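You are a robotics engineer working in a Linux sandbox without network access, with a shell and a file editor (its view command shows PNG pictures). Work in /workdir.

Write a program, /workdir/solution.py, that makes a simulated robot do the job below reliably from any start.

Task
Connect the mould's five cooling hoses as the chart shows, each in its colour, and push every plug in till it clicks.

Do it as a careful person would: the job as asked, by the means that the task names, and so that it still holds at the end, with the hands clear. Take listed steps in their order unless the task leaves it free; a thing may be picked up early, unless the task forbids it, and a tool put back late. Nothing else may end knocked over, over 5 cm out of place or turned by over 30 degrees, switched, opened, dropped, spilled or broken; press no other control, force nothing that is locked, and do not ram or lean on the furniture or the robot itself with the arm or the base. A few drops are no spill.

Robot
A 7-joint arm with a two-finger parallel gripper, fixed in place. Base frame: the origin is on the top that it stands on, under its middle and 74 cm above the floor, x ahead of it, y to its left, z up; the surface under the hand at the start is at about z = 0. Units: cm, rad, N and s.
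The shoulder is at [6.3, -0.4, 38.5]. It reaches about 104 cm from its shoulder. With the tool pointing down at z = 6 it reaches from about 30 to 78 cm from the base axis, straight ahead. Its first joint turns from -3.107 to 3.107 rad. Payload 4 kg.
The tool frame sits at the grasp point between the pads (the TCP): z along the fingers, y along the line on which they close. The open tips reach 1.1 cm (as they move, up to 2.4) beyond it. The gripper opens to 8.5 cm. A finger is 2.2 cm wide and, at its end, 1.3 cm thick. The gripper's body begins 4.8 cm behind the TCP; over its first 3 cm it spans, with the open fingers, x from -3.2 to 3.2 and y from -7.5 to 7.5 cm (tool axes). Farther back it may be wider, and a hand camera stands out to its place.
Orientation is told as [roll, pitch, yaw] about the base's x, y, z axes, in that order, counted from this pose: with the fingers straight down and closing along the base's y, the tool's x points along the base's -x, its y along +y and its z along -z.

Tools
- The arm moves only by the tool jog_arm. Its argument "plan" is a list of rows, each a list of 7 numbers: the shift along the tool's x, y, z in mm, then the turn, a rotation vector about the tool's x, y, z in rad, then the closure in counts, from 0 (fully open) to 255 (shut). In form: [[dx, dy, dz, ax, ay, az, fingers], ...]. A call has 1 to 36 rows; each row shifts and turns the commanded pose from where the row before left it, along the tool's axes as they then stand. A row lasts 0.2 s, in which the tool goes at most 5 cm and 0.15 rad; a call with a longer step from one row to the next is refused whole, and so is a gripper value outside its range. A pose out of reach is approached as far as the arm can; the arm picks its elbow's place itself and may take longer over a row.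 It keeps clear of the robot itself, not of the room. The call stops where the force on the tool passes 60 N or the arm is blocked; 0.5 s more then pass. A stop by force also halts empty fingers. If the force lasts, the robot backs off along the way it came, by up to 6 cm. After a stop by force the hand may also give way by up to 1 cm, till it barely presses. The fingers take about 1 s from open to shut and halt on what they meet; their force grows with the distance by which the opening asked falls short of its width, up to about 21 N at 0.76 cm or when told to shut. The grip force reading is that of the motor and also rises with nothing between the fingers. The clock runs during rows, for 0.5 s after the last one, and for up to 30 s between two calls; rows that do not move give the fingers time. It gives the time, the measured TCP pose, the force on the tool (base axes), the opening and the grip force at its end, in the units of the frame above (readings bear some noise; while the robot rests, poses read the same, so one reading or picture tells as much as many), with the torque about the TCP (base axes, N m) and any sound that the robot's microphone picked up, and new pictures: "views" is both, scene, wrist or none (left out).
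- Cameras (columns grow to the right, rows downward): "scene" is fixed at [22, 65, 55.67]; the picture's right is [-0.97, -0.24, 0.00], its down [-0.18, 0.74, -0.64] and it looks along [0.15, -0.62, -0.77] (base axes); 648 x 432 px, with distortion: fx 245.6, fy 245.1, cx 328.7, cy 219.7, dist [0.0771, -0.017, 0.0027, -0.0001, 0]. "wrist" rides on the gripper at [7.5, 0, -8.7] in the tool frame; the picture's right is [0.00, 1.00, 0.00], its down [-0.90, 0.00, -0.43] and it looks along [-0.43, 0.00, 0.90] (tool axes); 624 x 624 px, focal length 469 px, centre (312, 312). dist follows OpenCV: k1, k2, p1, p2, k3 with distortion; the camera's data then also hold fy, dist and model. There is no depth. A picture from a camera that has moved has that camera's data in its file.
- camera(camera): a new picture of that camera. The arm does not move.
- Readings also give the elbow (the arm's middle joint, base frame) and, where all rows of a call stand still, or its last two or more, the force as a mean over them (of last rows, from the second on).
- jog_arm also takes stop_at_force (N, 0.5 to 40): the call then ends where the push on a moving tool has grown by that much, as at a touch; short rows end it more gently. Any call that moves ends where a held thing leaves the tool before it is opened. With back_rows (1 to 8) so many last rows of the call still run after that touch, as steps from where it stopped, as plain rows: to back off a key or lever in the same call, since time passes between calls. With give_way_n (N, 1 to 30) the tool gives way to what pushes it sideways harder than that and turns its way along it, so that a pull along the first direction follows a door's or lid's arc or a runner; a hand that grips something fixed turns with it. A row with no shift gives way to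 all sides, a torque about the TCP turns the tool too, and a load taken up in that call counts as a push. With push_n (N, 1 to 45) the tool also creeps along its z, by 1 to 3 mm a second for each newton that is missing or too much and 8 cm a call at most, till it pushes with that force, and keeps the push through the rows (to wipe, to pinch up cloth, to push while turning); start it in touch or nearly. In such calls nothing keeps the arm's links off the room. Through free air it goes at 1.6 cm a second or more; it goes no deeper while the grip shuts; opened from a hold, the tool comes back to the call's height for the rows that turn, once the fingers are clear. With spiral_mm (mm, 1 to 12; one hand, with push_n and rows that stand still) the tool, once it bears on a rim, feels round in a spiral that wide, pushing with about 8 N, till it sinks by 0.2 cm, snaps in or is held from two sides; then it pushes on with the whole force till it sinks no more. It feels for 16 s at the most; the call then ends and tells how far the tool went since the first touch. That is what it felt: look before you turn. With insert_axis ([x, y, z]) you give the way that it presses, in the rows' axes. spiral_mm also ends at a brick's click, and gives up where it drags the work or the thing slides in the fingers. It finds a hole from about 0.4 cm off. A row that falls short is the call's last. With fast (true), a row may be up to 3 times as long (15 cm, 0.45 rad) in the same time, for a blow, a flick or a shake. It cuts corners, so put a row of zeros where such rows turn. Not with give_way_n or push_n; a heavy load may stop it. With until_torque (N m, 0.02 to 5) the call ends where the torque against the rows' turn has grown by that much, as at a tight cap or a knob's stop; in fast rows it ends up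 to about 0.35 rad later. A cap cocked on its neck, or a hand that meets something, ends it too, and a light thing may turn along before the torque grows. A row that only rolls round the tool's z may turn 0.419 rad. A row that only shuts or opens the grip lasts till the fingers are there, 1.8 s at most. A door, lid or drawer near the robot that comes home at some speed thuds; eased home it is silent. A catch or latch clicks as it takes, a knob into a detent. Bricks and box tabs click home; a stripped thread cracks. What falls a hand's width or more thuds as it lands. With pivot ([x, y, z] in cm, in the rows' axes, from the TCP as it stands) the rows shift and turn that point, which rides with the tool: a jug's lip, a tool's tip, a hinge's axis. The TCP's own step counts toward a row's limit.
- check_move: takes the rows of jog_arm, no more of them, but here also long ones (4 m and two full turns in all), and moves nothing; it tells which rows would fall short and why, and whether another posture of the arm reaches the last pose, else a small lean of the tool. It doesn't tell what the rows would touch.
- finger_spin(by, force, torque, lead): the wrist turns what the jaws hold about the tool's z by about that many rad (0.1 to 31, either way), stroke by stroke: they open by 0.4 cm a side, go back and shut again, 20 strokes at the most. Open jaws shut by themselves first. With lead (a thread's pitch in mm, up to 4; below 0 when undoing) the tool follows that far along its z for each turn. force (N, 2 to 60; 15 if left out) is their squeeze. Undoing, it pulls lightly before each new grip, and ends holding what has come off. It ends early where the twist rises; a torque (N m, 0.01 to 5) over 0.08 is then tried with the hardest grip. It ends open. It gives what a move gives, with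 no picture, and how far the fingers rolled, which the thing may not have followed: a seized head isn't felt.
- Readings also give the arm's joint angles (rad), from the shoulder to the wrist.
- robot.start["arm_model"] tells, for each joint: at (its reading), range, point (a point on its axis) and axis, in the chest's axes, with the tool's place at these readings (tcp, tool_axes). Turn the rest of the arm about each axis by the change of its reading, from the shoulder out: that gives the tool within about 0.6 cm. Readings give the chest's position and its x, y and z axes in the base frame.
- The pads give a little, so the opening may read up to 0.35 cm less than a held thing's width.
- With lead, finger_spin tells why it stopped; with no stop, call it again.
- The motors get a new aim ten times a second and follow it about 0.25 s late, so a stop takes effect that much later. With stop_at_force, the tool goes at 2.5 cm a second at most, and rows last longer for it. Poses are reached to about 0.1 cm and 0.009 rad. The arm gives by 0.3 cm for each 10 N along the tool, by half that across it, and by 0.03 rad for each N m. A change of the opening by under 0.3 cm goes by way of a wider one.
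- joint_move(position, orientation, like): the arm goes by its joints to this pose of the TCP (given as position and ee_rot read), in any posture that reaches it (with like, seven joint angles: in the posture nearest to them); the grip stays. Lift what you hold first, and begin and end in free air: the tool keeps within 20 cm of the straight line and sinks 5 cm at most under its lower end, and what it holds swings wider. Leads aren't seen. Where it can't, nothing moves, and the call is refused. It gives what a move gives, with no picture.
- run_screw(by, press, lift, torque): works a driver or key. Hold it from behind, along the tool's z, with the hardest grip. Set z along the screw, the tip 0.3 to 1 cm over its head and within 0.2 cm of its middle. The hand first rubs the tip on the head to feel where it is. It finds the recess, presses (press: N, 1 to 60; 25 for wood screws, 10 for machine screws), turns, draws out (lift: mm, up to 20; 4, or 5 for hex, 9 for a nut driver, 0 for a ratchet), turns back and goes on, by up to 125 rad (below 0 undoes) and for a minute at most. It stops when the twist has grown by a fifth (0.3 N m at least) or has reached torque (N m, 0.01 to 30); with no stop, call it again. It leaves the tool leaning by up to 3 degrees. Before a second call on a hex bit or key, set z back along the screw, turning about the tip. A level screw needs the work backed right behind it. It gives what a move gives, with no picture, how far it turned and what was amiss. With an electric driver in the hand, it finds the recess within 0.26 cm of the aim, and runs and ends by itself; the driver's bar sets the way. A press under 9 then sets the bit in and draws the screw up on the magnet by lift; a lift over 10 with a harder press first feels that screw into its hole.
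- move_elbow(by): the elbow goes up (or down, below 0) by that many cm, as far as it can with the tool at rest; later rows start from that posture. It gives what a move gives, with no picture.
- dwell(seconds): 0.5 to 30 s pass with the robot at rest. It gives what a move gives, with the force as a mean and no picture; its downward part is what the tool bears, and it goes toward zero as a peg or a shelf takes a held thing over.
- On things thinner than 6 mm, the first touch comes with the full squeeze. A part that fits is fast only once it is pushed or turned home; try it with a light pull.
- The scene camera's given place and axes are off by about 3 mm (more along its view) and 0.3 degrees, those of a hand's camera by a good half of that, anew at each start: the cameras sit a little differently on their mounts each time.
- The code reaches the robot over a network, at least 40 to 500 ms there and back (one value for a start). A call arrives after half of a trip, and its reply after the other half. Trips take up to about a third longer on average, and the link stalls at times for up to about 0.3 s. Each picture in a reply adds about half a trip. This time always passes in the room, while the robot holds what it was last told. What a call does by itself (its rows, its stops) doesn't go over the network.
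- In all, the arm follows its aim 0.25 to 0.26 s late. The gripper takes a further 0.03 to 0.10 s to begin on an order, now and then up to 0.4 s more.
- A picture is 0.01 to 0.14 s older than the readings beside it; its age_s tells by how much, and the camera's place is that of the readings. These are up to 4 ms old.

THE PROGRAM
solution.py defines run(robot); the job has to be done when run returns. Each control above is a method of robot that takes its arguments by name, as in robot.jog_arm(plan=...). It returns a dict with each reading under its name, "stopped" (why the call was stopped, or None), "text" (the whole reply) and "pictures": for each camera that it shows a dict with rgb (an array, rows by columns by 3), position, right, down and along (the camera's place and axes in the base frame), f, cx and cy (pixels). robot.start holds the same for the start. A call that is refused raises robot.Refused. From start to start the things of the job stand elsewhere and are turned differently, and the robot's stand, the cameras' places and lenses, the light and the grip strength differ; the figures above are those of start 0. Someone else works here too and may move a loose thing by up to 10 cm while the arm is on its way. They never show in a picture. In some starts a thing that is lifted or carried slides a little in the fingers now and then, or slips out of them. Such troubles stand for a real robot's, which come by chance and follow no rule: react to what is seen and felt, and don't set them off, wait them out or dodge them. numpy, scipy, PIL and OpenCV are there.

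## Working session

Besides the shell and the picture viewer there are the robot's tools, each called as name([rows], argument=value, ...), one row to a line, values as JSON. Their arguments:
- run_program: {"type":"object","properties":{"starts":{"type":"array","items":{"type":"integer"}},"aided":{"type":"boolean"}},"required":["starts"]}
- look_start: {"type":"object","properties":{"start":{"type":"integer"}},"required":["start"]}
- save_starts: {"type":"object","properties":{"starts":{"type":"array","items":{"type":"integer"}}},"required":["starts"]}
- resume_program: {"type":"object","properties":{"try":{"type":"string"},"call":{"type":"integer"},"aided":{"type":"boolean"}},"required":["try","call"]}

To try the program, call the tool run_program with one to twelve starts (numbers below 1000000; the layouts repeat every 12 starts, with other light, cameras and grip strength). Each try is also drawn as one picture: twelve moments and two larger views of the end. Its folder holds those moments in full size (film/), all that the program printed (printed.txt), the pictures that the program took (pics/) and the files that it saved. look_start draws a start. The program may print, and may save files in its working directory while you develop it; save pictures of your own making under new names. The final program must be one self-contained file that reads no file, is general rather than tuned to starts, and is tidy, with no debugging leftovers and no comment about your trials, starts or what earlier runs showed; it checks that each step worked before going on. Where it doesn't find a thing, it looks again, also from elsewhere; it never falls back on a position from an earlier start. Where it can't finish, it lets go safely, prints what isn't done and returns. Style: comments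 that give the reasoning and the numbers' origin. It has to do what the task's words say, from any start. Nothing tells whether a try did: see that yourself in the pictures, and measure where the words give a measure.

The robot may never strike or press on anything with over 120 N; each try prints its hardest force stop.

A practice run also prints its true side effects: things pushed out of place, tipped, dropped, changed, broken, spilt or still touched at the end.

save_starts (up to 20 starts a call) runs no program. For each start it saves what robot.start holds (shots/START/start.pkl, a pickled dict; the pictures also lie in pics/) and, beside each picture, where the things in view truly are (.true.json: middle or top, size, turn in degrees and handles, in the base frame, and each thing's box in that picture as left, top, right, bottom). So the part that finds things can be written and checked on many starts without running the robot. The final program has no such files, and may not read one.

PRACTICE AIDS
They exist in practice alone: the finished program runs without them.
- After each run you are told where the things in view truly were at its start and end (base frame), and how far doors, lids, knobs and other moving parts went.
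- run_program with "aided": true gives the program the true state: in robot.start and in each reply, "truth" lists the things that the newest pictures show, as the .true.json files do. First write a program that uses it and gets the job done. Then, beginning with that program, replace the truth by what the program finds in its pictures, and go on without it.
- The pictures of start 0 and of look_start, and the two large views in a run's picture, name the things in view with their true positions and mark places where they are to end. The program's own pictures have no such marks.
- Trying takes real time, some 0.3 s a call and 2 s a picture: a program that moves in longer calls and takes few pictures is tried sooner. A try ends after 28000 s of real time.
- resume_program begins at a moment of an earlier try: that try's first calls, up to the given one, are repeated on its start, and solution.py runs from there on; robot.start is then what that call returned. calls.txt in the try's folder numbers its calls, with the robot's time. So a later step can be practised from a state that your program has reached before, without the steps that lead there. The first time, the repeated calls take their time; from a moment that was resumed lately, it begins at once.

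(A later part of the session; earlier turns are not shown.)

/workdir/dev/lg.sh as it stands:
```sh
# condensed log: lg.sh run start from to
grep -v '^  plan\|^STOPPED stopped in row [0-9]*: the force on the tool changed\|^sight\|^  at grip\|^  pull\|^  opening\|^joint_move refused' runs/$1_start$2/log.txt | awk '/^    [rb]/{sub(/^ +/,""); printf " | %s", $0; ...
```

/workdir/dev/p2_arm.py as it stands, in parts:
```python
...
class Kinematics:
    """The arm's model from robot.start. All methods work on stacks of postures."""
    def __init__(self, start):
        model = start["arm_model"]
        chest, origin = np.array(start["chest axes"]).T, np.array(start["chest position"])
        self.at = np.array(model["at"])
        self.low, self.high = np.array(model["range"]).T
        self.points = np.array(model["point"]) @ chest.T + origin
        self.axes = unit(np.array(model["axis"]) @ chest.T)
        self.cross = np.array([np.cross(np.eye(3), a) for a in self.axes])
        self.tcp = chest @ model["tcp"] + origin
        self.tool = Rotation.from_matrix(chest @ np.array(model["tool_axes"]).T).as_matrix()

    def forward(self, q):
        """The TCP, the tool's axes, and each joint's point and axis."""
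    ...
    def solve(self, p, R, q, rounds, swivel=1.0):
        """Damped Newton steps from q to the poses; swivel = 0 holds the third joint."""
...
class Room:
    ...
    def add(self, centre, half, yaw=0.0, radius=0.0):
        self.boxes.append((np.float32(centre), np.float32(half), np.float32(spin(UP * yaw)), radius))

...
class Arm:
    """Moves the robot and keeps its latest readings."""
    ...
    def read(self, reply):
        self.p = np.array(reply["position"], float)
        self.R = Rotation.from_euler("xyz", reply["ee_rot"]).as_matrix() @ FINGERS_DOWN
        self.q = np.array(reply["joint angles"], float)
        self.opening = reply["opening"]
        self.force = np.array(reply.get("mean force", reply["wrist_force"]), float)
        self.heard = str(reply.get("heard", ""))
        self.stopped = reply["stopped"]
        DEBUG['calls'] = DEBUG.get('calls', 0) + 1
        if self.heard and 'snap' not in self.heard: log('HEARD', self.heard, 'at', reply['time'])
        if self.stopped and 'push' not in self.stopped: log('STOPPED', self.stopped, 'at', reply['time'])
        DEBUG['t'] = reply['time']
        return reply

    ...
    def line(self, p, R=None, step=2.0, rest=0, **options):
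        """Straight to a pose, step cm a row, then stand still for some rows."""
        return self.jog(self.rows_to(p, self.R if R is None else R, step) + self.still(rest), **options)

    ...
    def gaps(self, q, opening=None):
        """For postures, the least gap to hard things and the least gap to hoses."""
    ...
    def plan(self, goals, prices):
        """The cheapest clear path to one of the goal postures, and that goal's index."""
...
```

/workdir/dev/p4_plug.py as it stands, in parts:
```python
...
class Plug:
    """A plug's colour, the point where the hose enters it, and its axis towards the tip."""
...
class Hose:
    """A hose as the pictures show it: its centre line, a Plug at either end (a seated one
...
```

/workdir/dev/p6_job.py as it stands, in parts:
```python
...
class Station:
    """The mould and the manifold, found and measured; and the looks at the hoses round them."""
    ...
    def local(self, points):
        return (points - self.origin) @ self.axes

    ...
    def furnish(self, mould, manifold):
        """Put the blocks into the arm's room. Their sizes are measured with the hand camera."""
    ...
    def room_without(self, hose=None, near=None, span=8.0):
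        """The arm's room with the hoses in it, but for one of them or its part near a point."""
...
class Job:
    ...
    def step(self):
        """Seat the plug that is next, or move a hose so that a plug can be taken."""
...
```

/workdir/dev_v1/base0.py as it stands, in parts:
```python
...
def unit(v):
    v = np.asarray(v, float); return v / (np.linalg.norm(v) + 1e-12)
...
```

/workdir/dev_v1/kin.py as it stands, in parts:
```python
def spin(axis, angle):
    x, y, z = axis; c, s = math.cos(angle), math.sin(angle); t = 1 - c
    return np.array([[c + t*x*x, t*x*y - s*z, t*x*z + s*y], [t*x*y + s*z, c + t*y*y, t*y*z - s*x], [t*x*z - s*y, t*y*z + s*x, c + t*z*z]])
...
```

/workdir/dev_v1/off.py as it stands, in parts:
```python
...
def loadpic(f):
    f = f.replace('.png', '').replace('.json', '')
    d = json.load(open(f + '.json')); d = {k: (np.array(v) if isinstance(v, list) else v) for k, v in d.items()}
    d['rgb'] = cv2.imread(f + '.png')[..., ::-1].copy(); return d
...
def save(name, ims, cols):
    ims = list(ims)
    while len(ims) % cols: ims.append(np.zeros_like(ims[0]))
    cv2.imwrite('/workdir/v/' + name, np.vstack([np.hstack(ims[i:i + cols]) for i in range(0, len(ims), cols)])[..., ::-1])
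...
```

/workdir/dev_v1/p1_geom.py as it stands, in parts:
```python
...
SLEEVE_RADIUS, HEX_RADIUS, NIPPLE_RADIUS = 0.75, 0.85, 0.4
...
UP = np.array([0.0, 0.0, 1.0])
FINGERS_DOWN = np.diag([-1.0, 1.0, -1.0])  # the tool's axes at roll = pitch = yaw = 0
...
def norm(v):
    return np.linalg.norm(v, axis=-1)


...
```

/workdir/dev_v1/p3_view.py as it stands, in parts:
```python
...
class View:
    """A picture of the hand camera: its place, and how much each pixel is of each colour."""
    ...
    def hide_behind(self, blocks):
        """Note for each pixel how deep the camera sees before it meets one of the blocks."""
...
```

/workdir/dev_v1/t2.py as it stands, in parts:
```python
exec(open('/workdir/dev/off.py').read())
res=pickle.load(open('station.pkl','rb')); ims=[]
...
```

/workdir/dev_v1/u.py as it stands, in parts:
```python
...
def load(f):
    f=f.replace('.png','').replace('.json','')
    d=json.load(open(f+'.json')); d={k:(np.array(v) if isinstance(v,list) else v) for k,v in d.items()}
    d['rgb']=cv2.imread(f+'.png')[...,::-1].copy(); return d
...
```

View /workdir/runs/013_start9/film.png

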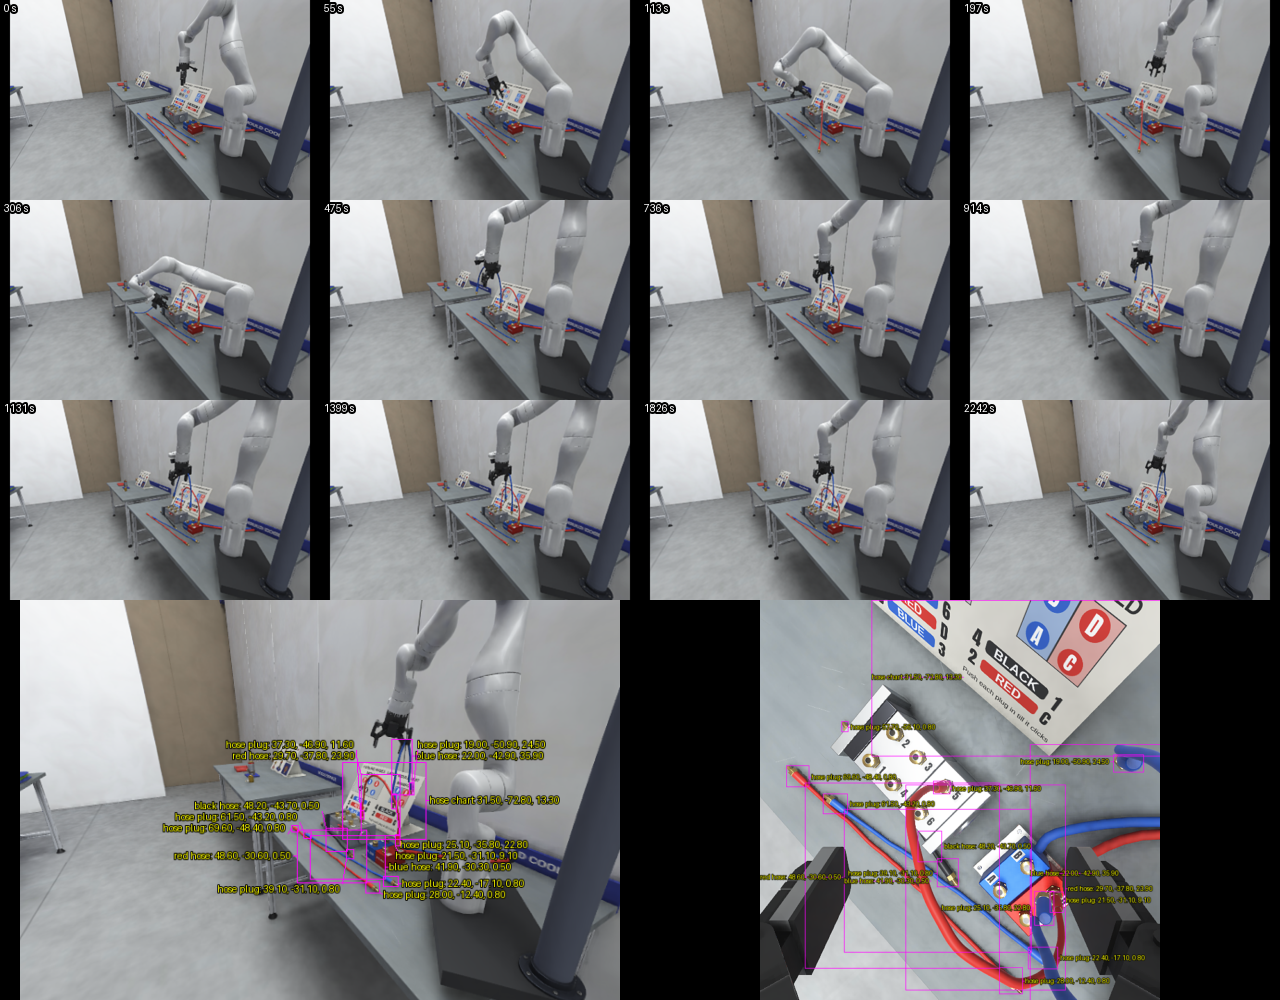

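```bash
cd /workdir; sh dev/lg.sh 013 2 2 200 230 | grep -v '^ \(close\|held\|poke\|push\)' | head -34; for s in 1 2 3 4 5 6 7 8 9 11; do echo $s $(grep -h '^HEARD' runs/013_start$s/log.txt | tr '\n' ' ') $(grep '^STOPPED' runs/013_start$s/log.txt | grep -v 'changed by as much' | cut -c1-150); done
```

```text
calibrate 41 41 rms 0.15 err [-0.22 -0.07 0.07] [-1.68 0.86 -0.52] dz -0.01
survey 1 7 views t 47 | red 0.11 [23 10 1] 0.83 [-31 15 1] 0.87 | red 0.16 [24 12 1] 0.82 [-31 19 1] 0.85 | blue 0.15 [-38 10 1] 0.88 [ 8 18 1] 0.85 | blue 0.13 [-31 24 1] 0.86 [16 26 1] 0.87 | black 0.21 [-28 8 1] 0.70 [3 8 1] 0.
CONNECT red 1 5
survey 2 4 views t 124 | red 0.20 5 [32 11 1] 0.89 | red 0.14 [-31 19 1] 0.87 [24 12 1] 0.88 | blue 0.13 [-38 10 1] 0.85 [ 8 18 1] 0.87 | blue 0.13 [-31 24 1] 0.84 [16 26 1] 0.87 | black 0.23 [3 8 1] 0.76 [-28 8 1] 0.63
 shift red price 3.1 0.9 [30.73 10.63 2.57] -> [-35.25 21.86 2.57]
SHIFT red
survey 3 4 views t 183 | red 0.18 [24 12 1] 0.92 [-31 19 1] 0.70 | red 0.19 5 [-37 23 1] 0.83 | blue 0.12 [16 26 1] 0.87 [-31 24 1] 0.81 | blue 0.15 [-38 10 1] 0.84 [ 8 18 1] 0.86 | black 0.23 [3 8 1] 0.76 [-28 8 1] 0.69
CONNECT red 1 D
survey 4 4 views t 255 | red 0.50 D 5 | red 0.15 [-31 19 1] 0.87 [24 12 1] 0.89 | blue 0.13 [-31 24 1] 0.86 [16 26 1] 0.86 | blue 0.15 [ 8 18 1] 0.86 [-38 10 1] 0.85 | black 0.23 [-28 8 1] 0.63 [3 8 1] 0.75
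CONNECT blue 0 B
survey 5 4 views t 334 | red 0.50 D 5 | red 0.11 [-31 19 1] 0.86 [24 12 1] 0.90 | blue 0.13 [-31 24 1] 0.86 [16 26 1] 0.87 | blue 0.28 B [-46 11 1] 0.77 | black 0.21 [3 8 1] 0.76 [-28 8 1] 0.67
CONNECT blue 1 3
survey 6 4 views t 420 | red 0.50 D 5 | red 0.11 [24 12 1] 0.90 [-31 19 1] 0.83 | blue 0.50 B 3 | blue 0.13 [-31 24 1] 0.80 [16 26 1] 0.87 | black 0.23 [-28 8 1] 0.64 [3 8 1] 0.75
CONNECT red 0 2
survey 7 4 views t 495 | red 0.50 D 5 | red 0.20 2 [-30 20 1] 0.85 | blue 0.50 B 3 | blue 0.12 [-31 24 1] 0.83 [16 26 1] 0.87 | black 0.24 [-28 8 1] 0.67 [3 8 1] 0.75
CONNECT red 1 C
survey 8 4 views t 563 | red 0.50 D 5 | red 0.25 2 C | blue 0.50 B 3 | blue 0.12 [-31 24 1] 0.87 [16 26 1] 0.86 | black 0.21 [3 8 1] 0.75 [-28 8 1] 0.64
CONNECT blue 0 A
TROUBLE there is no clear way for the arm
survey 9 7 views t 632 | red 0.20 5 D | red 0.17 2 C | blue 0.30 3 B | blue 0.13 [-31 24 1] 0.85 [16 26 1] 0.87 | black 0.23 [-28 8 1] 0.66 [3 8 1] 0.76
CONNECT blue 1 6
survey 10 4 views t 708 | red 0.50 D 5 | red 0.26 2 C | blue 0.50 B 3 | blue 0.20 6 [-31 23 1] 0.81 | black 0.26 [-28 8 1] 0.64 [3 8 1] 0.75
CONNECT blue 1 A
survey 11 4 views t 773 | red 0.50 D 5 | red 0.27 2 C | blue 0.50 B 3 | blue 0.26 6 A | black 0.22 [3 8 1] 0.75 [-28 8 1] 0.67
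 shift black price 0.4 0.9 [-13.32 8.53 2.73] -> [-13.32 17.53 3.41]
SHIFT black
survey 12 4 views t 822 | red 0.50 D 5 | red 0.21 C 2 | blue 0.32 B 3 | blue 0.25 6 A | black 0.17 [-27 23 1] 0.74 [0 9 1] 0.83
CONNECT black 1 4
TROUBLE there is no clear way for the arm
HEARD thud, thud at 899.6
survey 13 4 views t 918 | red 0.50 D 5 | red 0.24 C 2 | blue 0.50 B 3 | blue 0.25 6 A
survey 14 7 views t 930 | red 0.22 D 5 | red 0.17 2 C | blue 0.30 B 3 | blue 0.23 A 6
TROUBLE the next hose isn't plainly seen
survey 15 4 views t 954 | red 0.50 D 5 | red 0.24 C 2 | blue 0.50 B 3 | blue 0.25 6 A
1 HEARD thud at 433.6
2 HEARD thud, thud at 899.6
3 STOPPED stopped in row 3: the held thing left the tool; the commanded pose is now the measured one at 1900.6
4 HEARD thud at 85.5
5
6 HEARD thud at 620.3 HEARD thud at 705.2
7 HEARD thud at 172.9 HEARD pop at 1454.0 HEARD thud at 2299.2
8
9 HEARD pop at 333.8
11 HEARD thud at 670.4
```

View /workdir/runs/013_start2/film.png

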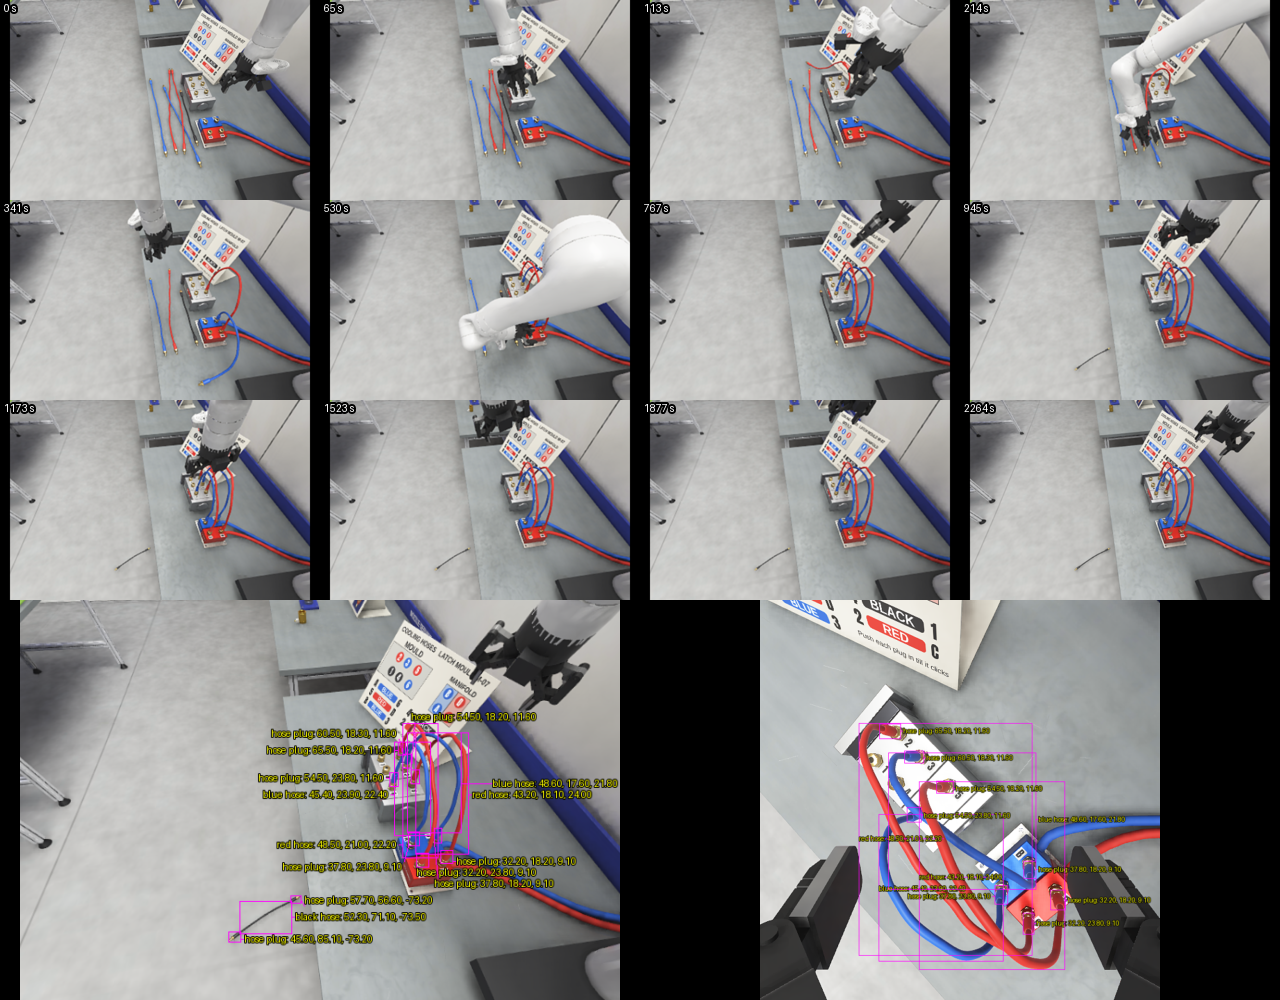

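```bash
cd /workdir/dev; cat > fake.py <<'E'
exec(open('/workdir/dev/off.py').read())
import traceback
class Fake:
    class Refused(Exception): pass
    def __init__(s, start, q):
        s.start = start; s.kin = Kinematics(start); s.q = np.array(q); s.op = 8.5; s.trail = []; s.n = 0
    def reply(s, **k):
        p, R = s.kin.forward(s.q)[:2]; s.n += 1
        return {'position': p, 'ee_rot': Rotation.from_matrix(R @ FINGERS_DOWN).as_euler('xyz'), 'joint angles': s.q, 'opening': s.op, 'wrist_force': [0, 0, 0], 'stopped': None, 'time': 0, **k}
    def joint_move(s, position, orientation, like):
        R = Rotation.from_euler('xyz', orientation).as_matrix() @ FINGERS_DOWN
        q = s.kin.solve(np.array([position]), R[None], np.array([like]), 10)[0][0]
        s.trail += list(np.linspace(s.q, q, 8)); s.q = q; return s.reply()
    def jog_arm(s, plan, **o):
        p, R = s.kin.forward(s.q)[:2]
        for r in plan:
            p = p + R @ np.array(r[:3]) / 10; R = R @ spin(r[3:6]); s.q = s.kin.solve(p[None], R[None], s.q[None], 6)[0][0]; s.trail.append(s.q)
        s.op = max(1.47, 8.55 * (1 - plan[-1][6] / 255)); return s.reply()
def run_dir(run, n): return '/workdir/runs/%03d_start%d' % (run, n)
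def start_dict(n):
    return pickle.load(open(f'/workdir/shots/{n if os.path.exists(f"/workdir/shots/{n}") else n % 12}/start.pkl', 'rb'))
def job_at(run, n, k):
    d = pickle.load(open(run_dir(run, n) + '/survey%02d.pkl' % k, 'rb'))
    rb = Fake(start_dict(n), d['q']); job = Job(rb); st = job.station; job.arm.read(rb.reply())
    S = d['sockets']; o, ax, yaw = d['frame']; m = np.mean([S[x] for x in 'ABCD'], 0); e = S['A'] - S['C'] + S['B'] - S['D']
    st.furnish(np.r_[o[:2], yaw], np.r_[m[:2], math.atan2(e[1], e[0])]); st.sockets = S; st.mount.error = d['error']
    st.hoses = [Hose(l, [Plug(**p) for p in ps], pr) for l, ps, pr in d['hoses']]
    job.home = {p.socket for h in st.hoses for p in h.plugs if p.socket}
    for nme in job.home: job.arm.room.add(S[nme] + 2 * UP, (0, 0, 1.3), radius=HEX_RADIUS)
    job.arm.room = st.room_without(); job.front = 26.5; job.d = d
    return job
_pics = {}
def views_at(run, n, d, mount, blocks, opening=8.5, after=0):
    if (run, n) not in _pics:
        fs = sorted(glob.glob(run_dir(run, n) + '/pics/*wrist.json'), key=lambda f: int(os.path.basename(f).split('_')[0]))
        _pics[run, n] = fs, np.array([json.load(open(f))['position'] for f in fs])
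    fs, P = _pics[run, n]; out = []
    for e in d['eyes']:
        i = norm(P - e).argmin(); v = View(loadpic(fs[i]), mount, opening); v.hide_behind(blocks); v.file = fs[i]; out.append(v)
    return out
E
cat > t8.py <<'E'
exec(open('/workdir/dev/fake.py').read())
Station.picture = lambda s, **k: None
fit_plug = lambda v, p, st: p
Job.check_held = lambda s, h: h
Job.seat = lambda s, h, n: print('  seat OK')
log_plug = lambda *a: None
_log = log
log = lambda *a: None if str(a[0]).startswith(('  plan', '  at', '  open')) else _log(*a)
for run, n, k in [(13, 1, 1), (13, 1, 5), (13, 2, 8), (13, 2, 12), (13, 4, 1), (13, 6, 1), (13, 7, 1)]:
    job = job_at(run, n, k); print(run, n, k, 'robot at', job.station.local(np.zeros(3)))
    try: job.step()
    except Stuck as e:
        tb = traceback.extract_tb(e.__traceback__); print('  FAIL', [(f.name, f.lineno) for f in tb], 'q', job.arm.q, 'p', job.station.local(job.arm.p), 'gap', job.arm.gaps(job.arm.q))
E
python3 t8.py
```

```text
13 1 1 robot at [-59.97  -5.93   0.  ]
CONNECT red 0 5
  FAIL [('<module>', 11), ('step', 176), ('connect', 378), ('carry', 438), ('reach', 299), ('travel', 293), ('plan', 247)] q [ 1.59  1.25 -0.07  1.07  0.81  1.71  1.21] p [-9.96  9.14 16.4 ] gap (np.float64(1.9327144622802734), np.float64(3.0))
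13 1 5 robot at [-59.97  -5.93   0.  ]
CONNECT blue 1 B
  FAIL [('<module>', 11), ('step', 176), ('connect', 378), ('carry', 438), ('reach', 299), ('travel', 293), ('plan', 247)] q [ 1.52  1.34 -0.12  0.94  0.46  1.93  0.9 ] p [-20.11   9.77  13.89] gap (np.float64(3.4922571182250977), np.float64(3.0))
13 2 8 robot at [-60.06 -20.97   0.  ]
CONNECT blue 0 A
  FAIL [('<module>', 11), ('step', 176), ('connect', 378), ('carry', 436), ('travel', 293), ('plan', 247)] q [ 0.77  1.25 -0.    0.95 -0.5   1.57  2.55] p [-29.19  24.41  11.57] gap (np.float64(8.926794203606558), np.float64(3.0))
13 2 12 robot at [-60.06 -20.97   0.  ]
CONNECT black 1 4
  FAIL [('<module>', 11), ('step', 176), ('connect', 378), ('carry', 438), ('reach', 299), ('travel', 293), ('plan', 247)] q [1.02 1.39 0.22 0.56 0.64 1.65 0.35] p [-1.8  15.27 16.69] gap (np.float64(8.403625679016113), np.float64(3.0))
13 4 1 robot at [-65.06  -6.08   0.  ]
CONNECT red 0 D
  FAIL [('<module>', 11), ('step', 176), ('connect', 378), ('carry', 438), ('reach', 299), ('travel', 293), ('plan', 247)] q [ 1.52  1.33 -0.12  0.96  0.46  1.92  0.89] p [-25.7    9.68  13.89] gap (np.float64(3.4189672470092773), np.float64(3.0))
13 6 1 robot at [-55.04  -0.97   0.  ]
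CONNECT blue 0 3
  seat OK
13 7 1 robot at [-65.04  -5.98   0.  ]
CONNECT blue 1 3
  seat OK
```

```bash
cd /workdir; grep -h refused runs/013*/log.txt | awk '{$3="";$4="";print}' | sort | uniq -c | sort -rn | head -12; for s in 1 2 3 4 5 6 7 8 9 11; do echo -n "$s:$(grep -c refused runs/013_start$s/log.txt) "; done; cat > dev/e6.py <<'E'

def run(robot):
    arm = Arm(robot); arm.line(arm.p + 8 * UP, step=4)
    def go(q):
        q = np.array(q); p, R = arm.kin.forward(q)[:2]
        try:
            arm.read(robot.joint_move(position=p.tolist(), orientation=Rotation.from_matrix(R @ FINGERS_DOWN).as_euler('xyz').tolist(), like=q.tolist()))
            log('ok', q, 'got', arm.q, 'tcp', p, 'elbow', arm.kin.forward(q)[2][3])
        except robot.Refused as e: log('REF', q, p, 'elbow', arm.kin.forward(q)[2][3], str(e)[:300])
    for q1 in (-0.61, 0.0, 0.6):
        for q2 in (0.1, -0.1, -0.23, -0.4):
            go([q1, q2, 0, 2.03, 0.28, 0.98, -1.11])
    go([-0.6, 0.2, 0, 2.03, 0.28, 0.98, -1.11])
    robot.camera(camera='scene')
E
cd dev; cat p1_geom.py dbg.py p2_arm.py e6.py > ../solution.py
```

```text
    168 joint_move refused   [-0.61 -0.24 0. 2.04 0.28 0.98 -1.11]
     18 joint_move refused   [-0.45 -0.18 -0.01 2.05 0.38 1.01 -0.95]
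     16 joint_move refused   [ 1.34 0.32 -0.6 1.69 0.4 1.26 0.29]
     15 joint_move refused   [-0.51 -0.21 0. 2.04 0.35 1. -1. ]
     14 joint_move refused   [ 1.34 0.34 -0.39 1.38 0.49 1.03 0.04]
     13 joint_move refused   [-0.51 -0.21 -0. 2.04 0.35 1. -1. ]
     12 joint_move refused   [-0.42 -0.17 -0.01 2.05 0.39 1.01 -0.92]
     10 joint_move refused   [-0.42 -0.17 -0.02 2.05 0.39 1.01 -0.92]
     10 joint_move refused   [-0.41 -0.17 -0.01 2.05 0.39 1.01 -0.92]
     10 joint_move refused   [-0.41 -0.17 -0. 2.05 0.39 1.01 -0.92]
     10 joint_move refused   [ 1.34 0.34 -0.4 1.37 0.5 1.04 0.04]
     10 joint_move refused   [ 1.34 0.25 -0.32 1.44 0.47 0.94 -0.11]
1:9 2:2 3:0 4:241 5:0 6:24 7:6 8:17 9:466 11:0 
```

run_program(starts=[9], aided=true)

```text
start 9: the program ran to its end; ended at 23 s after 15 calls; force stops 0; side effects: none; picture: runs/014_start9/film.png
truly, at the start (base frame, cm): blue hose middle [61.3, -32.3, 0.5]; hose plug middle [79.1, -47.7, 0.8], turned 134.0 degrees; hose plug middle [43.8, -16.6, 0.8], turned 151.0 degrees; red hose middle [46.8, -21.4, 0.5]; hose plug middle [65.6, -41.4, 0.8], turned 118.0 degrees; hose plug middle [28.4, -1.0, 0.8], turned 136.0 degrees; blue hose middle [41.9, -30.3, 0.5]; hose plug middle [61.5, -43.2, 0.8], turned 142.0 degrees; hose plug middle [22.4, -17.1, 0.8], turned 159.0 degrees; black hose middle [48.2, -43.7, 0.5]; hose plug middle [39.1, -31.1, 0.8], turned -59.0 degrees; red hose middle [48.6, -30.6, 0.5]; hose plug middle [69.6, -48.4, 0.8], turned 125.0 degrees; hose plug middle [28.0, -12.4, 0.8], turned 142.0 degrees; hose chart middle [31.5, -72.8, 13.3], turned 138.0 degrees
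truly, at the end (base frame, cm): blue hose middle [61.3, -32.3, 0.5]; hose plug middle [79.1, -47.7, 0.8], turned 134.0 degrees; hose plug middle [43.8, -16.6, 0.8], turned 151.0 degrees; red hose middle [46.8, -21.4, 0.5]; hose plug middle [65.6, -41.4, 0.8], turned 118.0 degrees; hose plug middle [28.4, -1.0, 0.8], turned 136.0 degrees; blue hose middle [41.9, -30.3, 0.5]; hose plug middle [61.5, -43.2, 0.8], turned 142.0 degrees; hose plug middle [22.4, -17.1, 0.8], turned 159.0 degrees; black hose middle [48.2, -43.7, 0.5]; hose plug middle [39.1, -31.1, 0.8], turned -59.0 degrees; red hose middle [48.6, -30.6, 0.5]; hose plug middle [69.6, -48.4, 0.8], turned 125.0 degrees; hose plug middle [28.0, -12.4, 0.8], turned 142.0 degrees
```

```bash
cd /workdir; cut -c1-420 runs/014_start9/log.txt; cat runs/013_start4/log.txt | grep refused | awk '{$3="";$4="";print}' | sort | uniq -c | sort -rn | head -5;  cat runs/013_start[12678]/log.txt | grep refused | awk '{$3="";$4="";print}' | sort | uniq -c | sort -rn | head -12; ls runs/014_start9/pics
```

```text
ok [-0.61  0.1   0.    2.03  0.28  0.98 -1.11] got [-0.64  0.1  -0.04  2.03  0.29  0.98 -1.12] tcp [ 28.53 -24.23  33.58] elbow [ 9.14 -2.84 80.35]
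ok [-0.61 -0.1   0.    2.03  0.28  0.98 -1.11] got [-0.64 -0.1  -0.03  2.03  0.28  0.98 -1.11] tcp [ 28.8  -24.42  40.1 ] elbow [ 2.25  1.97 80.35]
REF [-0.61 -0.23  0.    2.03  0.28  0.98 -1.11] [ 28.4  -24.14  44.33] elbow [-2.17  5.06 79.45] it found no way there; nothing moved
REF [-0.61 -0.4   0.    2.03  0.28  0.98 -1.11] [ 27.21 -23.31  49.69] elbow [-7.74  8.95 77.24] it found no way there; nothing moved
ok [ 0.    0.1   0.    2.03  0.28  0.98 -1.11] got [-0.05  0.1  -0.06  2.03  0.29  0.98 -1.13] tcp [38.35 -6.95 33.58] elbow [10.2  -0.53 80.35]
ok [ 0.   -0.1   0.    2.03  0.28  0.98 -1.11] got [-0.06 -0.1  -0.06  2.03  0.27  0.98 -1.1 ] tcp [38.68 -6.95 40.1 ] elbow [ 1.8  -0.53 80.35]
ok [ 0.   -0.23  0.    2.03  0.28  0.98 -1.11] got [-0.01 -0.23 -0.01  2.03  0.27  0.98 -1.1 ] tcp [38.2  -6.95 44.33] elbow [-3.59 -0.53 79.45]
ok [ 0.   -0.4   0.    2.03  0.28  0.98 -1.11] got [-0.02 -0.4  -0.01  2.03  0.27  0.98 -1.1 ] tcp [36.74 -6.95 49.69] elbow [-10.38  -0.53  77.24]
ok [ 0.6   0.1   0.    2.03  0.28  0.98 -1.11] got [ 0.57  0.1  -0.04  2.03  0.29  0.98 -1.12] tcp [36.63 12.53 33.58] elbow [ 9.77  1.94 80.35]
ok [ 0.6  -0.1   0.    2.03  0.28  0.98 -1.11] got [ 0.56 -0.1  -0.04  2.03  0.28  0.98 -1.11] tcp [36.9  12.72 40.1 ] elbow [ 2.84 -2.81 80.35]
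ok [ 0.6  -0.23  0.    2.03  0.28  0.98 -1.11] got [ 0.55 -0.23 -0.04  2.03  0.26  0.97 -1.09] tcp [36.5  12.44 44.33] elbow [-1.61 -5.85 79.45]
ok [ 0.6  -0.4   0.    2.03  0.28  0.98 -1.11] got [ 0.6  -0.4   0.    2.03  0.28  0.98 -1.11] tcp [35.3  11.62 49.69] elbow [-7.22 -9.69 77.24]
ok [-0.6   0.2   0.    2.03  0.28  0.98 -1.11] got [-0.54  0.2   0.07  2.04  0.26  0.97 -1.09] tcp [ 28.23 -23.64  30.37] elbow [12.6  -5.16 79.72]
     14 joint_move refused   [ 1.34 0.34 -0.39 1.38 0.49 1.03 0.04]
     10 joint_move refused   [ 1.34 0.34 -0.4 1.37 0.5 1.04 0.04]
     10 joint_move refused   [ 1.34 0.25 -0.32 1.44 0.47 0.94 -0.11]
      8 joint_move refused   [ 1.34 0.34 -0.4 1.38 0.5 1.03 0.04]
      8 joint_move refused   [ 1.34 0.28 -0.34 1.42 0.48 0.97 -0.06]
     16 joint_move refused   [ 1.34 0.32 -0.6 1.69 0.4 1.26 0.29]
      6 joint_move refused   [-0.37 -0.05 0.03 1.84 0.34 1.22 -1.35]
      4 joint_move refused   [-0.37 -0.05 0.03 1.85 0.34 1.22 -1.35]
      3 joint_move refused   [ 1.37 0.35 -0.57 1.66 0.39 1.3 0.29]
      2 joint_move refused   [-0.47 0.14 0.04 1.64 0.31 1.18 -1.23]
      2 joint_move refused   [ 1.43 0.4 -0.36 1.36 0.41 1.33 -0.61]
      2 joint_move refused   [ 1.41 0.37 -0.41 1.41 0.42 1.3 -0.41]
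      2 joint_move refused   [ 1.34 0.15 -0.24 1.54 0.43 0.87 -0.25]
      2 joint_move refused   [ 1.34 0.15 -0.24 1.54 0.43 0.87 -0.24]
      2 joint_move refused   [ 1.32 0.35 -0.68 1.38 0.41 1.33 -1.11]
      2 joint_move refused   [ 1.29 0.31 -0.67 1.4 0.4 1.37 -1.35]
      1 joint_move refused   [-0.64 -0.12 -0.35 1.55 -0.47 1.52 1.36]
000_scene.json
000_scene.png
000_wrist.json
000_wrist.png
019_scene.json
019_scene.png
```

```bash
cd /workdir/dev; cat > t9.py <<'E'
exec(open('/workdir/dev/fake.py').read())
import re
seen=set()
for n in (1,2,4,6,7,8,9):
    kin=Kinematics(start_dict(n))
    for l in open(run_dir(13,n)+'/log.txt'):
        m=re.match(r'joint_move refused (\d+) (\d+) \[(.*)\]',l)
        if m and int(m[2])-int(m[1])<=1:
            q=np.array(m[3].split(),float); key=(n,tuple(np.round(q,1)))
            if key in seen: continue
            seen.add(key); p,R,J,A=kin.forward(q); pole=np.array([-5,17.5])
            print(n,q,'elbow',J[3],'d %.1f'%norm(J[3,:2]-pole),'wrist',J[5],'d %.1f'%norm(J[5,:2]-pole),'tcp',p,'axis4.pole %.2f'%(A[3,:2]@unit(pole-J[3,:2])))
E
python3 t9.py | head -30; python3 -c "
import cv2
a=cv2.imread('/workdir/runs/014_start9/pics/019_scene.png'); b=cv2.imread('/workdir/shots/8/pics/000_scene.png') if __import__('os').path.exists('/workdir/shots/8/pics/000_scene.png') else a
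import numpy as np
cv2.imwrite('/workdir/v/a.png',np.hstack([cv2.resize(x,(720,480)) for x in (a,b)]))"
```

```text
1 [ 1.32  0.35 -0.68  1.38  0.41  1.33 -1.11] elbow [10.15 13.45 78.15] d 15.7 wrist [-3.13 41.84 75.65] d 24.4 tcp [ 0.11 48.63 45.63] axis4.pole 0.77
4 [ 1.34  0.34 -0.4   1.38  0.5   1.04  0.03] elbow [ 9.72 13.3  78.23] d 15.3 wrist [ 3.97 43.97 74.44] d 27.9 tcp [11.39 57.87 47.81] axis4.pole 0.90
4 [ 1.31  0.   -0.18  1.72  0.37  0.81 -0.43] elbow [ 6.49 -0.25 80.56] d 21.1 wrist [ 8.35 30.78 75.87] d 18.8 tcp [17.87 48.07 52.03] axis4.pole 0.61
4 [ 1.39 -0.   -0.11  1.71  0.36  0.82 -0.5 ] elbow [ 6.51 -0.17 80.56] d 21.1 wrist [ 8.07 30.93 76.19] d 18.7 tcp [17.27 48.29 52.28] axis4.pole 0.60
4 [ 1.34 -0.03 -0.12  1.75  0.34  0.81 -0.45] elbow [ 6.21 -1.43 80.54] d 22.0 wrist [ 9.02 29.53 75.84] d 18.5 tcp [18.51 46.54 51.79] axis4.pole 0.60
4 [ 1.34 -0.02 -0.13  1.75  0.35  0.81 -0.48] elbow [ 6.31 -1.03 80.55] d 21.7 wrist [ 8.8  29.91 75.55] d 18.6 tcp [18.28 46.77 51.39] axis4.pole 0.60
4 [ 1.33  0.35 -0.41  1.37  0.5   1.04  0.04] elbow [ 9.95 13.64 78.1 ] d 15.4 wrist [ 4.23 44.33 74.37] d 28.4 tcp [11.49 58.24 47.7 ] axis4.pole 0.91
4 [ 1.34 -0.02 -0.14  1.74  0.33  0.78 -0.46] elbow [ 6.3  -1.03 80.55] d 21.7 wrist [ 8.49 29.98 75.86] d 18.4 tcp [17.26 47.95 52.24] axis4.pole 0.60
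4 [ 1.4   0.33 -0.1   1.39  0.34  1.59 -2.15] elbow [ 8.83 13.28 78.31] d 14.5 wrist [10.4  44.34 73.7 ] d 30.9 tcp [19.37 38.77 44.6 ] axis4.pole 0.98
6 [ 1.43  0.4  -0.36  1.36  0.41  1.33 -0.61] elbow [ 8.86 15.94 77.32] d 13.9 wrist [ 1.57 46.1  72.26] d 29.3 tcp [ 8.86 50.3  42.48] axis4.pole 0.94
6 [ 1.37  0.35 -0.57  1.66  0.39  1.3   0.29] elbow [ 9.45 13.7  78.12] d 14.9 wrist [-2.97 40.17 66.57] d 22.8 tcp [ 3.44 39.52 36.3 ] axis4.pole 0.81
6 [ 1.34  0.32 -0.6   1.69  0.4   1.26  0.29] elbow [ 9.6  12.41 78.53] d 15.5 wrist [-2.85 38.87 66.99] d 21.5 tcp [ 3.46 39.6  36.7 ] axis4.pole 0.76
9 [-0.45 -0.18 -0.    2.04  0.38  1.   -0.95] elbow [-1.02  2.8  79.88] d 15.2 wrist [26.4  -9.71 70.91] d 41.5 tcp [ 30.43 -22.36  42.95] axis4.pole 0.76
9 [-0.66 -0.17  0.    1.96  0.22  1.03 -0.95] elbow [ 0.05  3.95 79.95] d 14.5 wrist [ 24.69 -14.34  73.11] d 43.5 tcp [ 28.99 -24.98  44.37] axis4.pole 0.53
9 [-0.41 -0.17 -0.    2.05  0.39  1.   -0.92] elbow [-0.74  2.35 79.95] d 15.7 wrist [26.98 -8.98 70.38] d 41.5 tcp [ 30.93 -21.47  42.34] axis4.pole 0.78
9 [-0.66 -0.17  0.    1.96  0.22  1.03 -0.94] elbow [ 0.05  3.95 79.95] d 14.5 wrist [ 24.69 -14.34  73.11] d 43.5 tcp [ 28.99 -24.98  44.37] axis4.pole 0.53
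9 [-0.33 -0.2   0.03  2.    0.4   1.05 -0.9 ] elbow [-2.06  2.2  79.72] d 15.6 wrist [26.84 -7.91 72.58] d 40.7 tcp [ 32.   -20.82  44.93] axis4.pole 0.85
9 [-0.36 -0.19  0.    1.99  0.41  1.06 -0.91] elbow [-1.63  2.3  79.8 ] d 15.6 wrist [27.25 -7.86 72.65] d 41.0 tcp [ 32.   -21.12  45.09] axis4.pole 0.84
9 [-0.33 -0.19  0.03  1.99  0.41  1.06 -0.91] elbow [-1.67  2.07 79.8 ] d 15.8 wrist [27.23 -8.04 72.66] d 41.1 tcp [ 32.03 -21.16  45.04] axis4.pole 0.84
9 [-0.38 -0.2   0.02  1.99  0.37  1.04 -0.83] elbow [-1.95  2.6  79.72] d 15.2 wrist [26.58 -8.7  72.88] d 41.0 tcp [ 31.98 -21.31  45.14] axis4.pole 0.82
```

View /workdir/v/a.png

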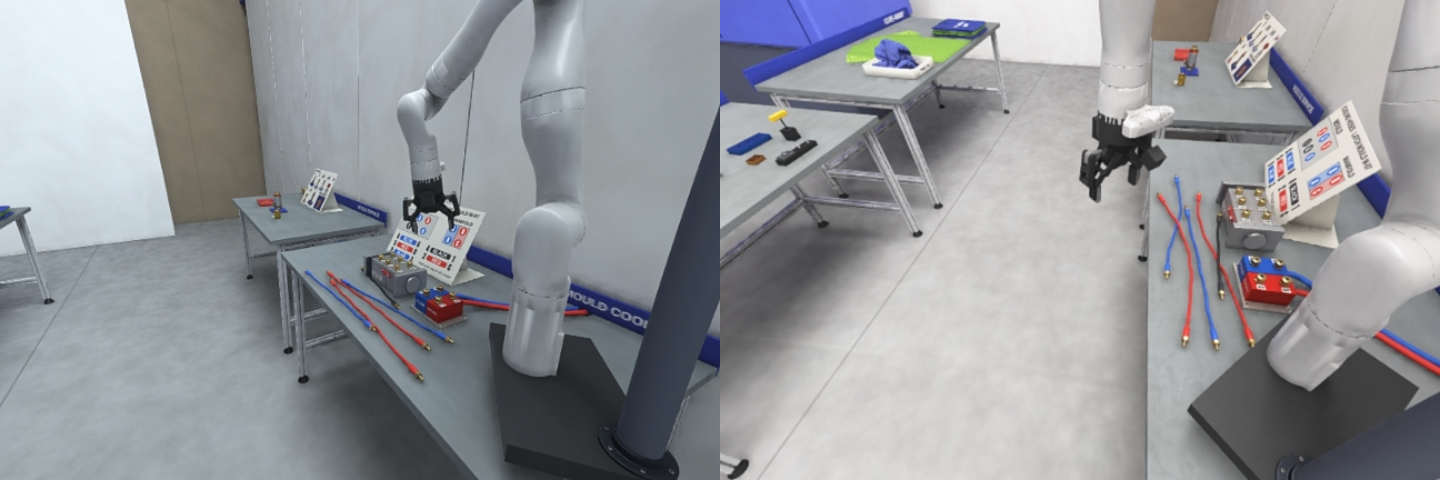

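```bash
cd /workdir/dev; cat > t10.py <<'E'
exec(open('/workdir/dev/fake.py').read())
fs = sorted(glob.glob(run_dir(13,9) + '/pics/*wrist.json'), key=lambda f: int(os.path.basename(f).split('_')[0]))
job=job_at(13,9,4); st=job.station; m=st.mount
def tool_of(pic):
    R=Rotation.from_matrix(np.column_stack([pic['right'],pic['down'],pic['along']])@m.axes.T).as_matrix(); return pic['position']-R@m.place,R
ims=[]
for f in fs:
    k=int(os.path.basename(f).split('_')[0])
    if 150<k<215:
        pic=loadpic(f); p,R=tool_of(pic); print(k,st.local(p),'z',R[:,2]@st.axes,'x',R[:,0]@st.axes); 
        im=cv2.resize(pic['rgb'],(320,320)); cv2.putText(im,str(k),(5,25),0,.8,(0,255,0),2); ims.append(im)
save('a.png',ims[:10],5)
E
python3 t10.py; grep -n "33[0-9]\.[0-9] s\|32[0-9]\.[0-9] s\|31[0-9]\.[0-9] s\|30[0-9]\.[0-9] s" ../runs/013_start9/calls.txt | cut -d: -f2 | tr '\n' ';'
```

```text
156 [-36.75  15.23   8.87] z [-0.24  0.66 -0.71] x [-0.77  0.31  0.55]
158 [-35.01  19.1    8.16] z [-0.46  0.39 -0.8 ] x [-0.61  0.51  0.6 ]
159 [-35.03  19.09   8.16] z [-0.46  0.39 -0.8 ] x [-0.61  0.51  0.6 ]
173 [-27.94   6.12  13.81] z [-0.   -0.82 -0.57] x [ 0.    0.57 -0.82]
174 [-27.95   6.11  13.81] z [-0.   -0.82 -0.57] x [ 0.    0.57 -0.82]
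192 [-25.02  24.22  36.5 ] z [ 0.15 -0.13 -0.98] x [ 0.02  0.99 -0.13]
196 [-29.22   4.81  43.7 ] z [ 0.52  0.13 -0.85] x [ 0.86 -0.08  0.51]
200 [ 1.05  4.7  44.19] z [ 0.38  0.14 -0.91] x [ 0.93 -0.06  0.38]
203 [ 1.28 25.34 36.08] z [ 0.22 -0.27 -0.94] x [ 0.71  0.7  -0.04]
209 [-14.2   21.27   8.49] z [-0.72  0.15 -0.67] x [-0.69 -0.24  0.68]
211 [-15.71  23.43   7.45] z [-0.71 -0.04 -0.7 ] x [-0.7  -0.04  0.71]
212 [-15.72  23.42   7.46] z [-0.71 -0.04 -0.7 ] x [-0.7  -0.04  0.71]
161 301.6 s jog_arm;162 303.8 s joint_move;163 305.9 s joint_move;164 307.6 s joint_move;165 310.1 s joint_move;166 311.6 s joint_move;167 311.7 s camera;168 312.2 s camera;169 313.9 s jog_arm;170 315.0 s jog_arm;171 316.0 s jog_arm;172 319.7 s jog_arm;173 324.2 s jog_arm;174 325.8 s jog_arm;175 327.0 s jog_arm;176 328.5 s jog_arm;177 329.9 s jog_arm;178 333.8 s jog_arm;179 337.5 s joint_move;180 337.6 s camera;633 1304.2 s joint_move;634 1306.8 s joint_move;635 1306.9 s camera;636 1309.3 s joint_move;637 1310.8 s joint_move;638 1312.1 s joint_move;639 1314.9 s joint_move;640 1317.3 s joint_move;641 1317.4 s camera;642 1320.2 s joint_move;643 1320.4 s camera;644 1328.2 s joint_move;645 1328.3 s camera;646 1332.1 s joint_move;647 1334.0 s joint_move;648 1334.1 s camera;649 1336.3 s joint_move;650 1338.2 s joint_move;
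```

View /workdir/v/a.png

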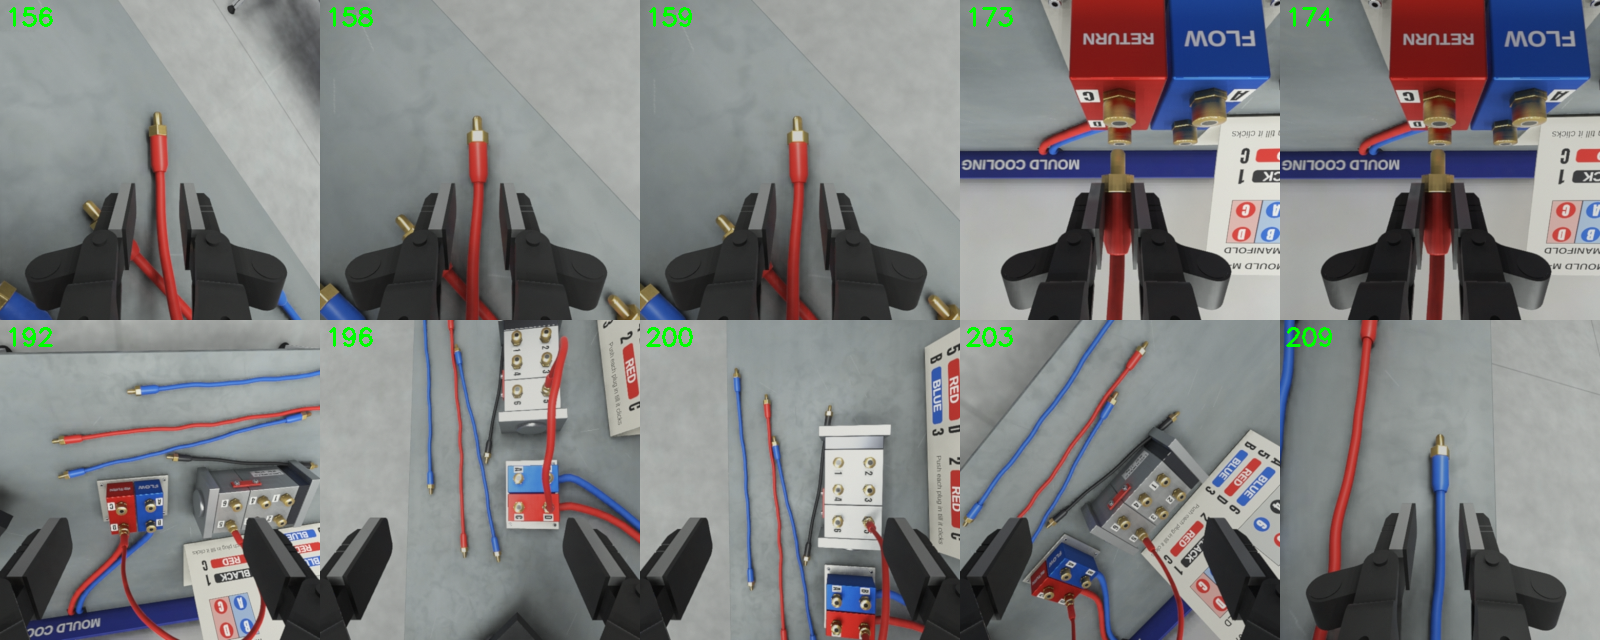

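```bash
cd /workdir/dev; sed -i 's/150<k<215/212<k<250/' t10.py; sed -i 's/^save(/im=cv2.imread(sorted(glob.glob(run_dir(13,9)+"\/film\/*"))[4])[...,::-1]; print(im.shape); h,w=im.shape[:2]; ims=ims[:3]+[cv2.resize(im[h\/\/4:3*h\/\/4,w\/\/3:2*w\/\/3],(320,320))]; ims=[cv2.resize(i,(400,400)) for i in ims]\nsave(/; s/ims\[:10\],5/ims,4/' t10.py; python3 t10.py
```

```text
224 [-1.88  5.61 16.48] z [ 0.18 -0.68 -0.71] x [-0.18  0.68 -0.71]
225 [-1.88  5.62 16.44] z [ 0.18 -0.68 -0.71] x [-0.18  0.68 -0.71]
238 [ 1.25 25.35 36.14] z [ 0.22 -0.27 -0.94] x [ 0.72  0.7  -0.04]
240 [ 1.06  4.75 44.19] z [ 0.38  0.15 -0.91] x [ 0.93 -0.06  0.37]
249 [-27.22  25.19  35.5 ] z [ 0.45 -0.24 -0.86] x [0.65 0.75 0.13]
(400, 640, 3)
```

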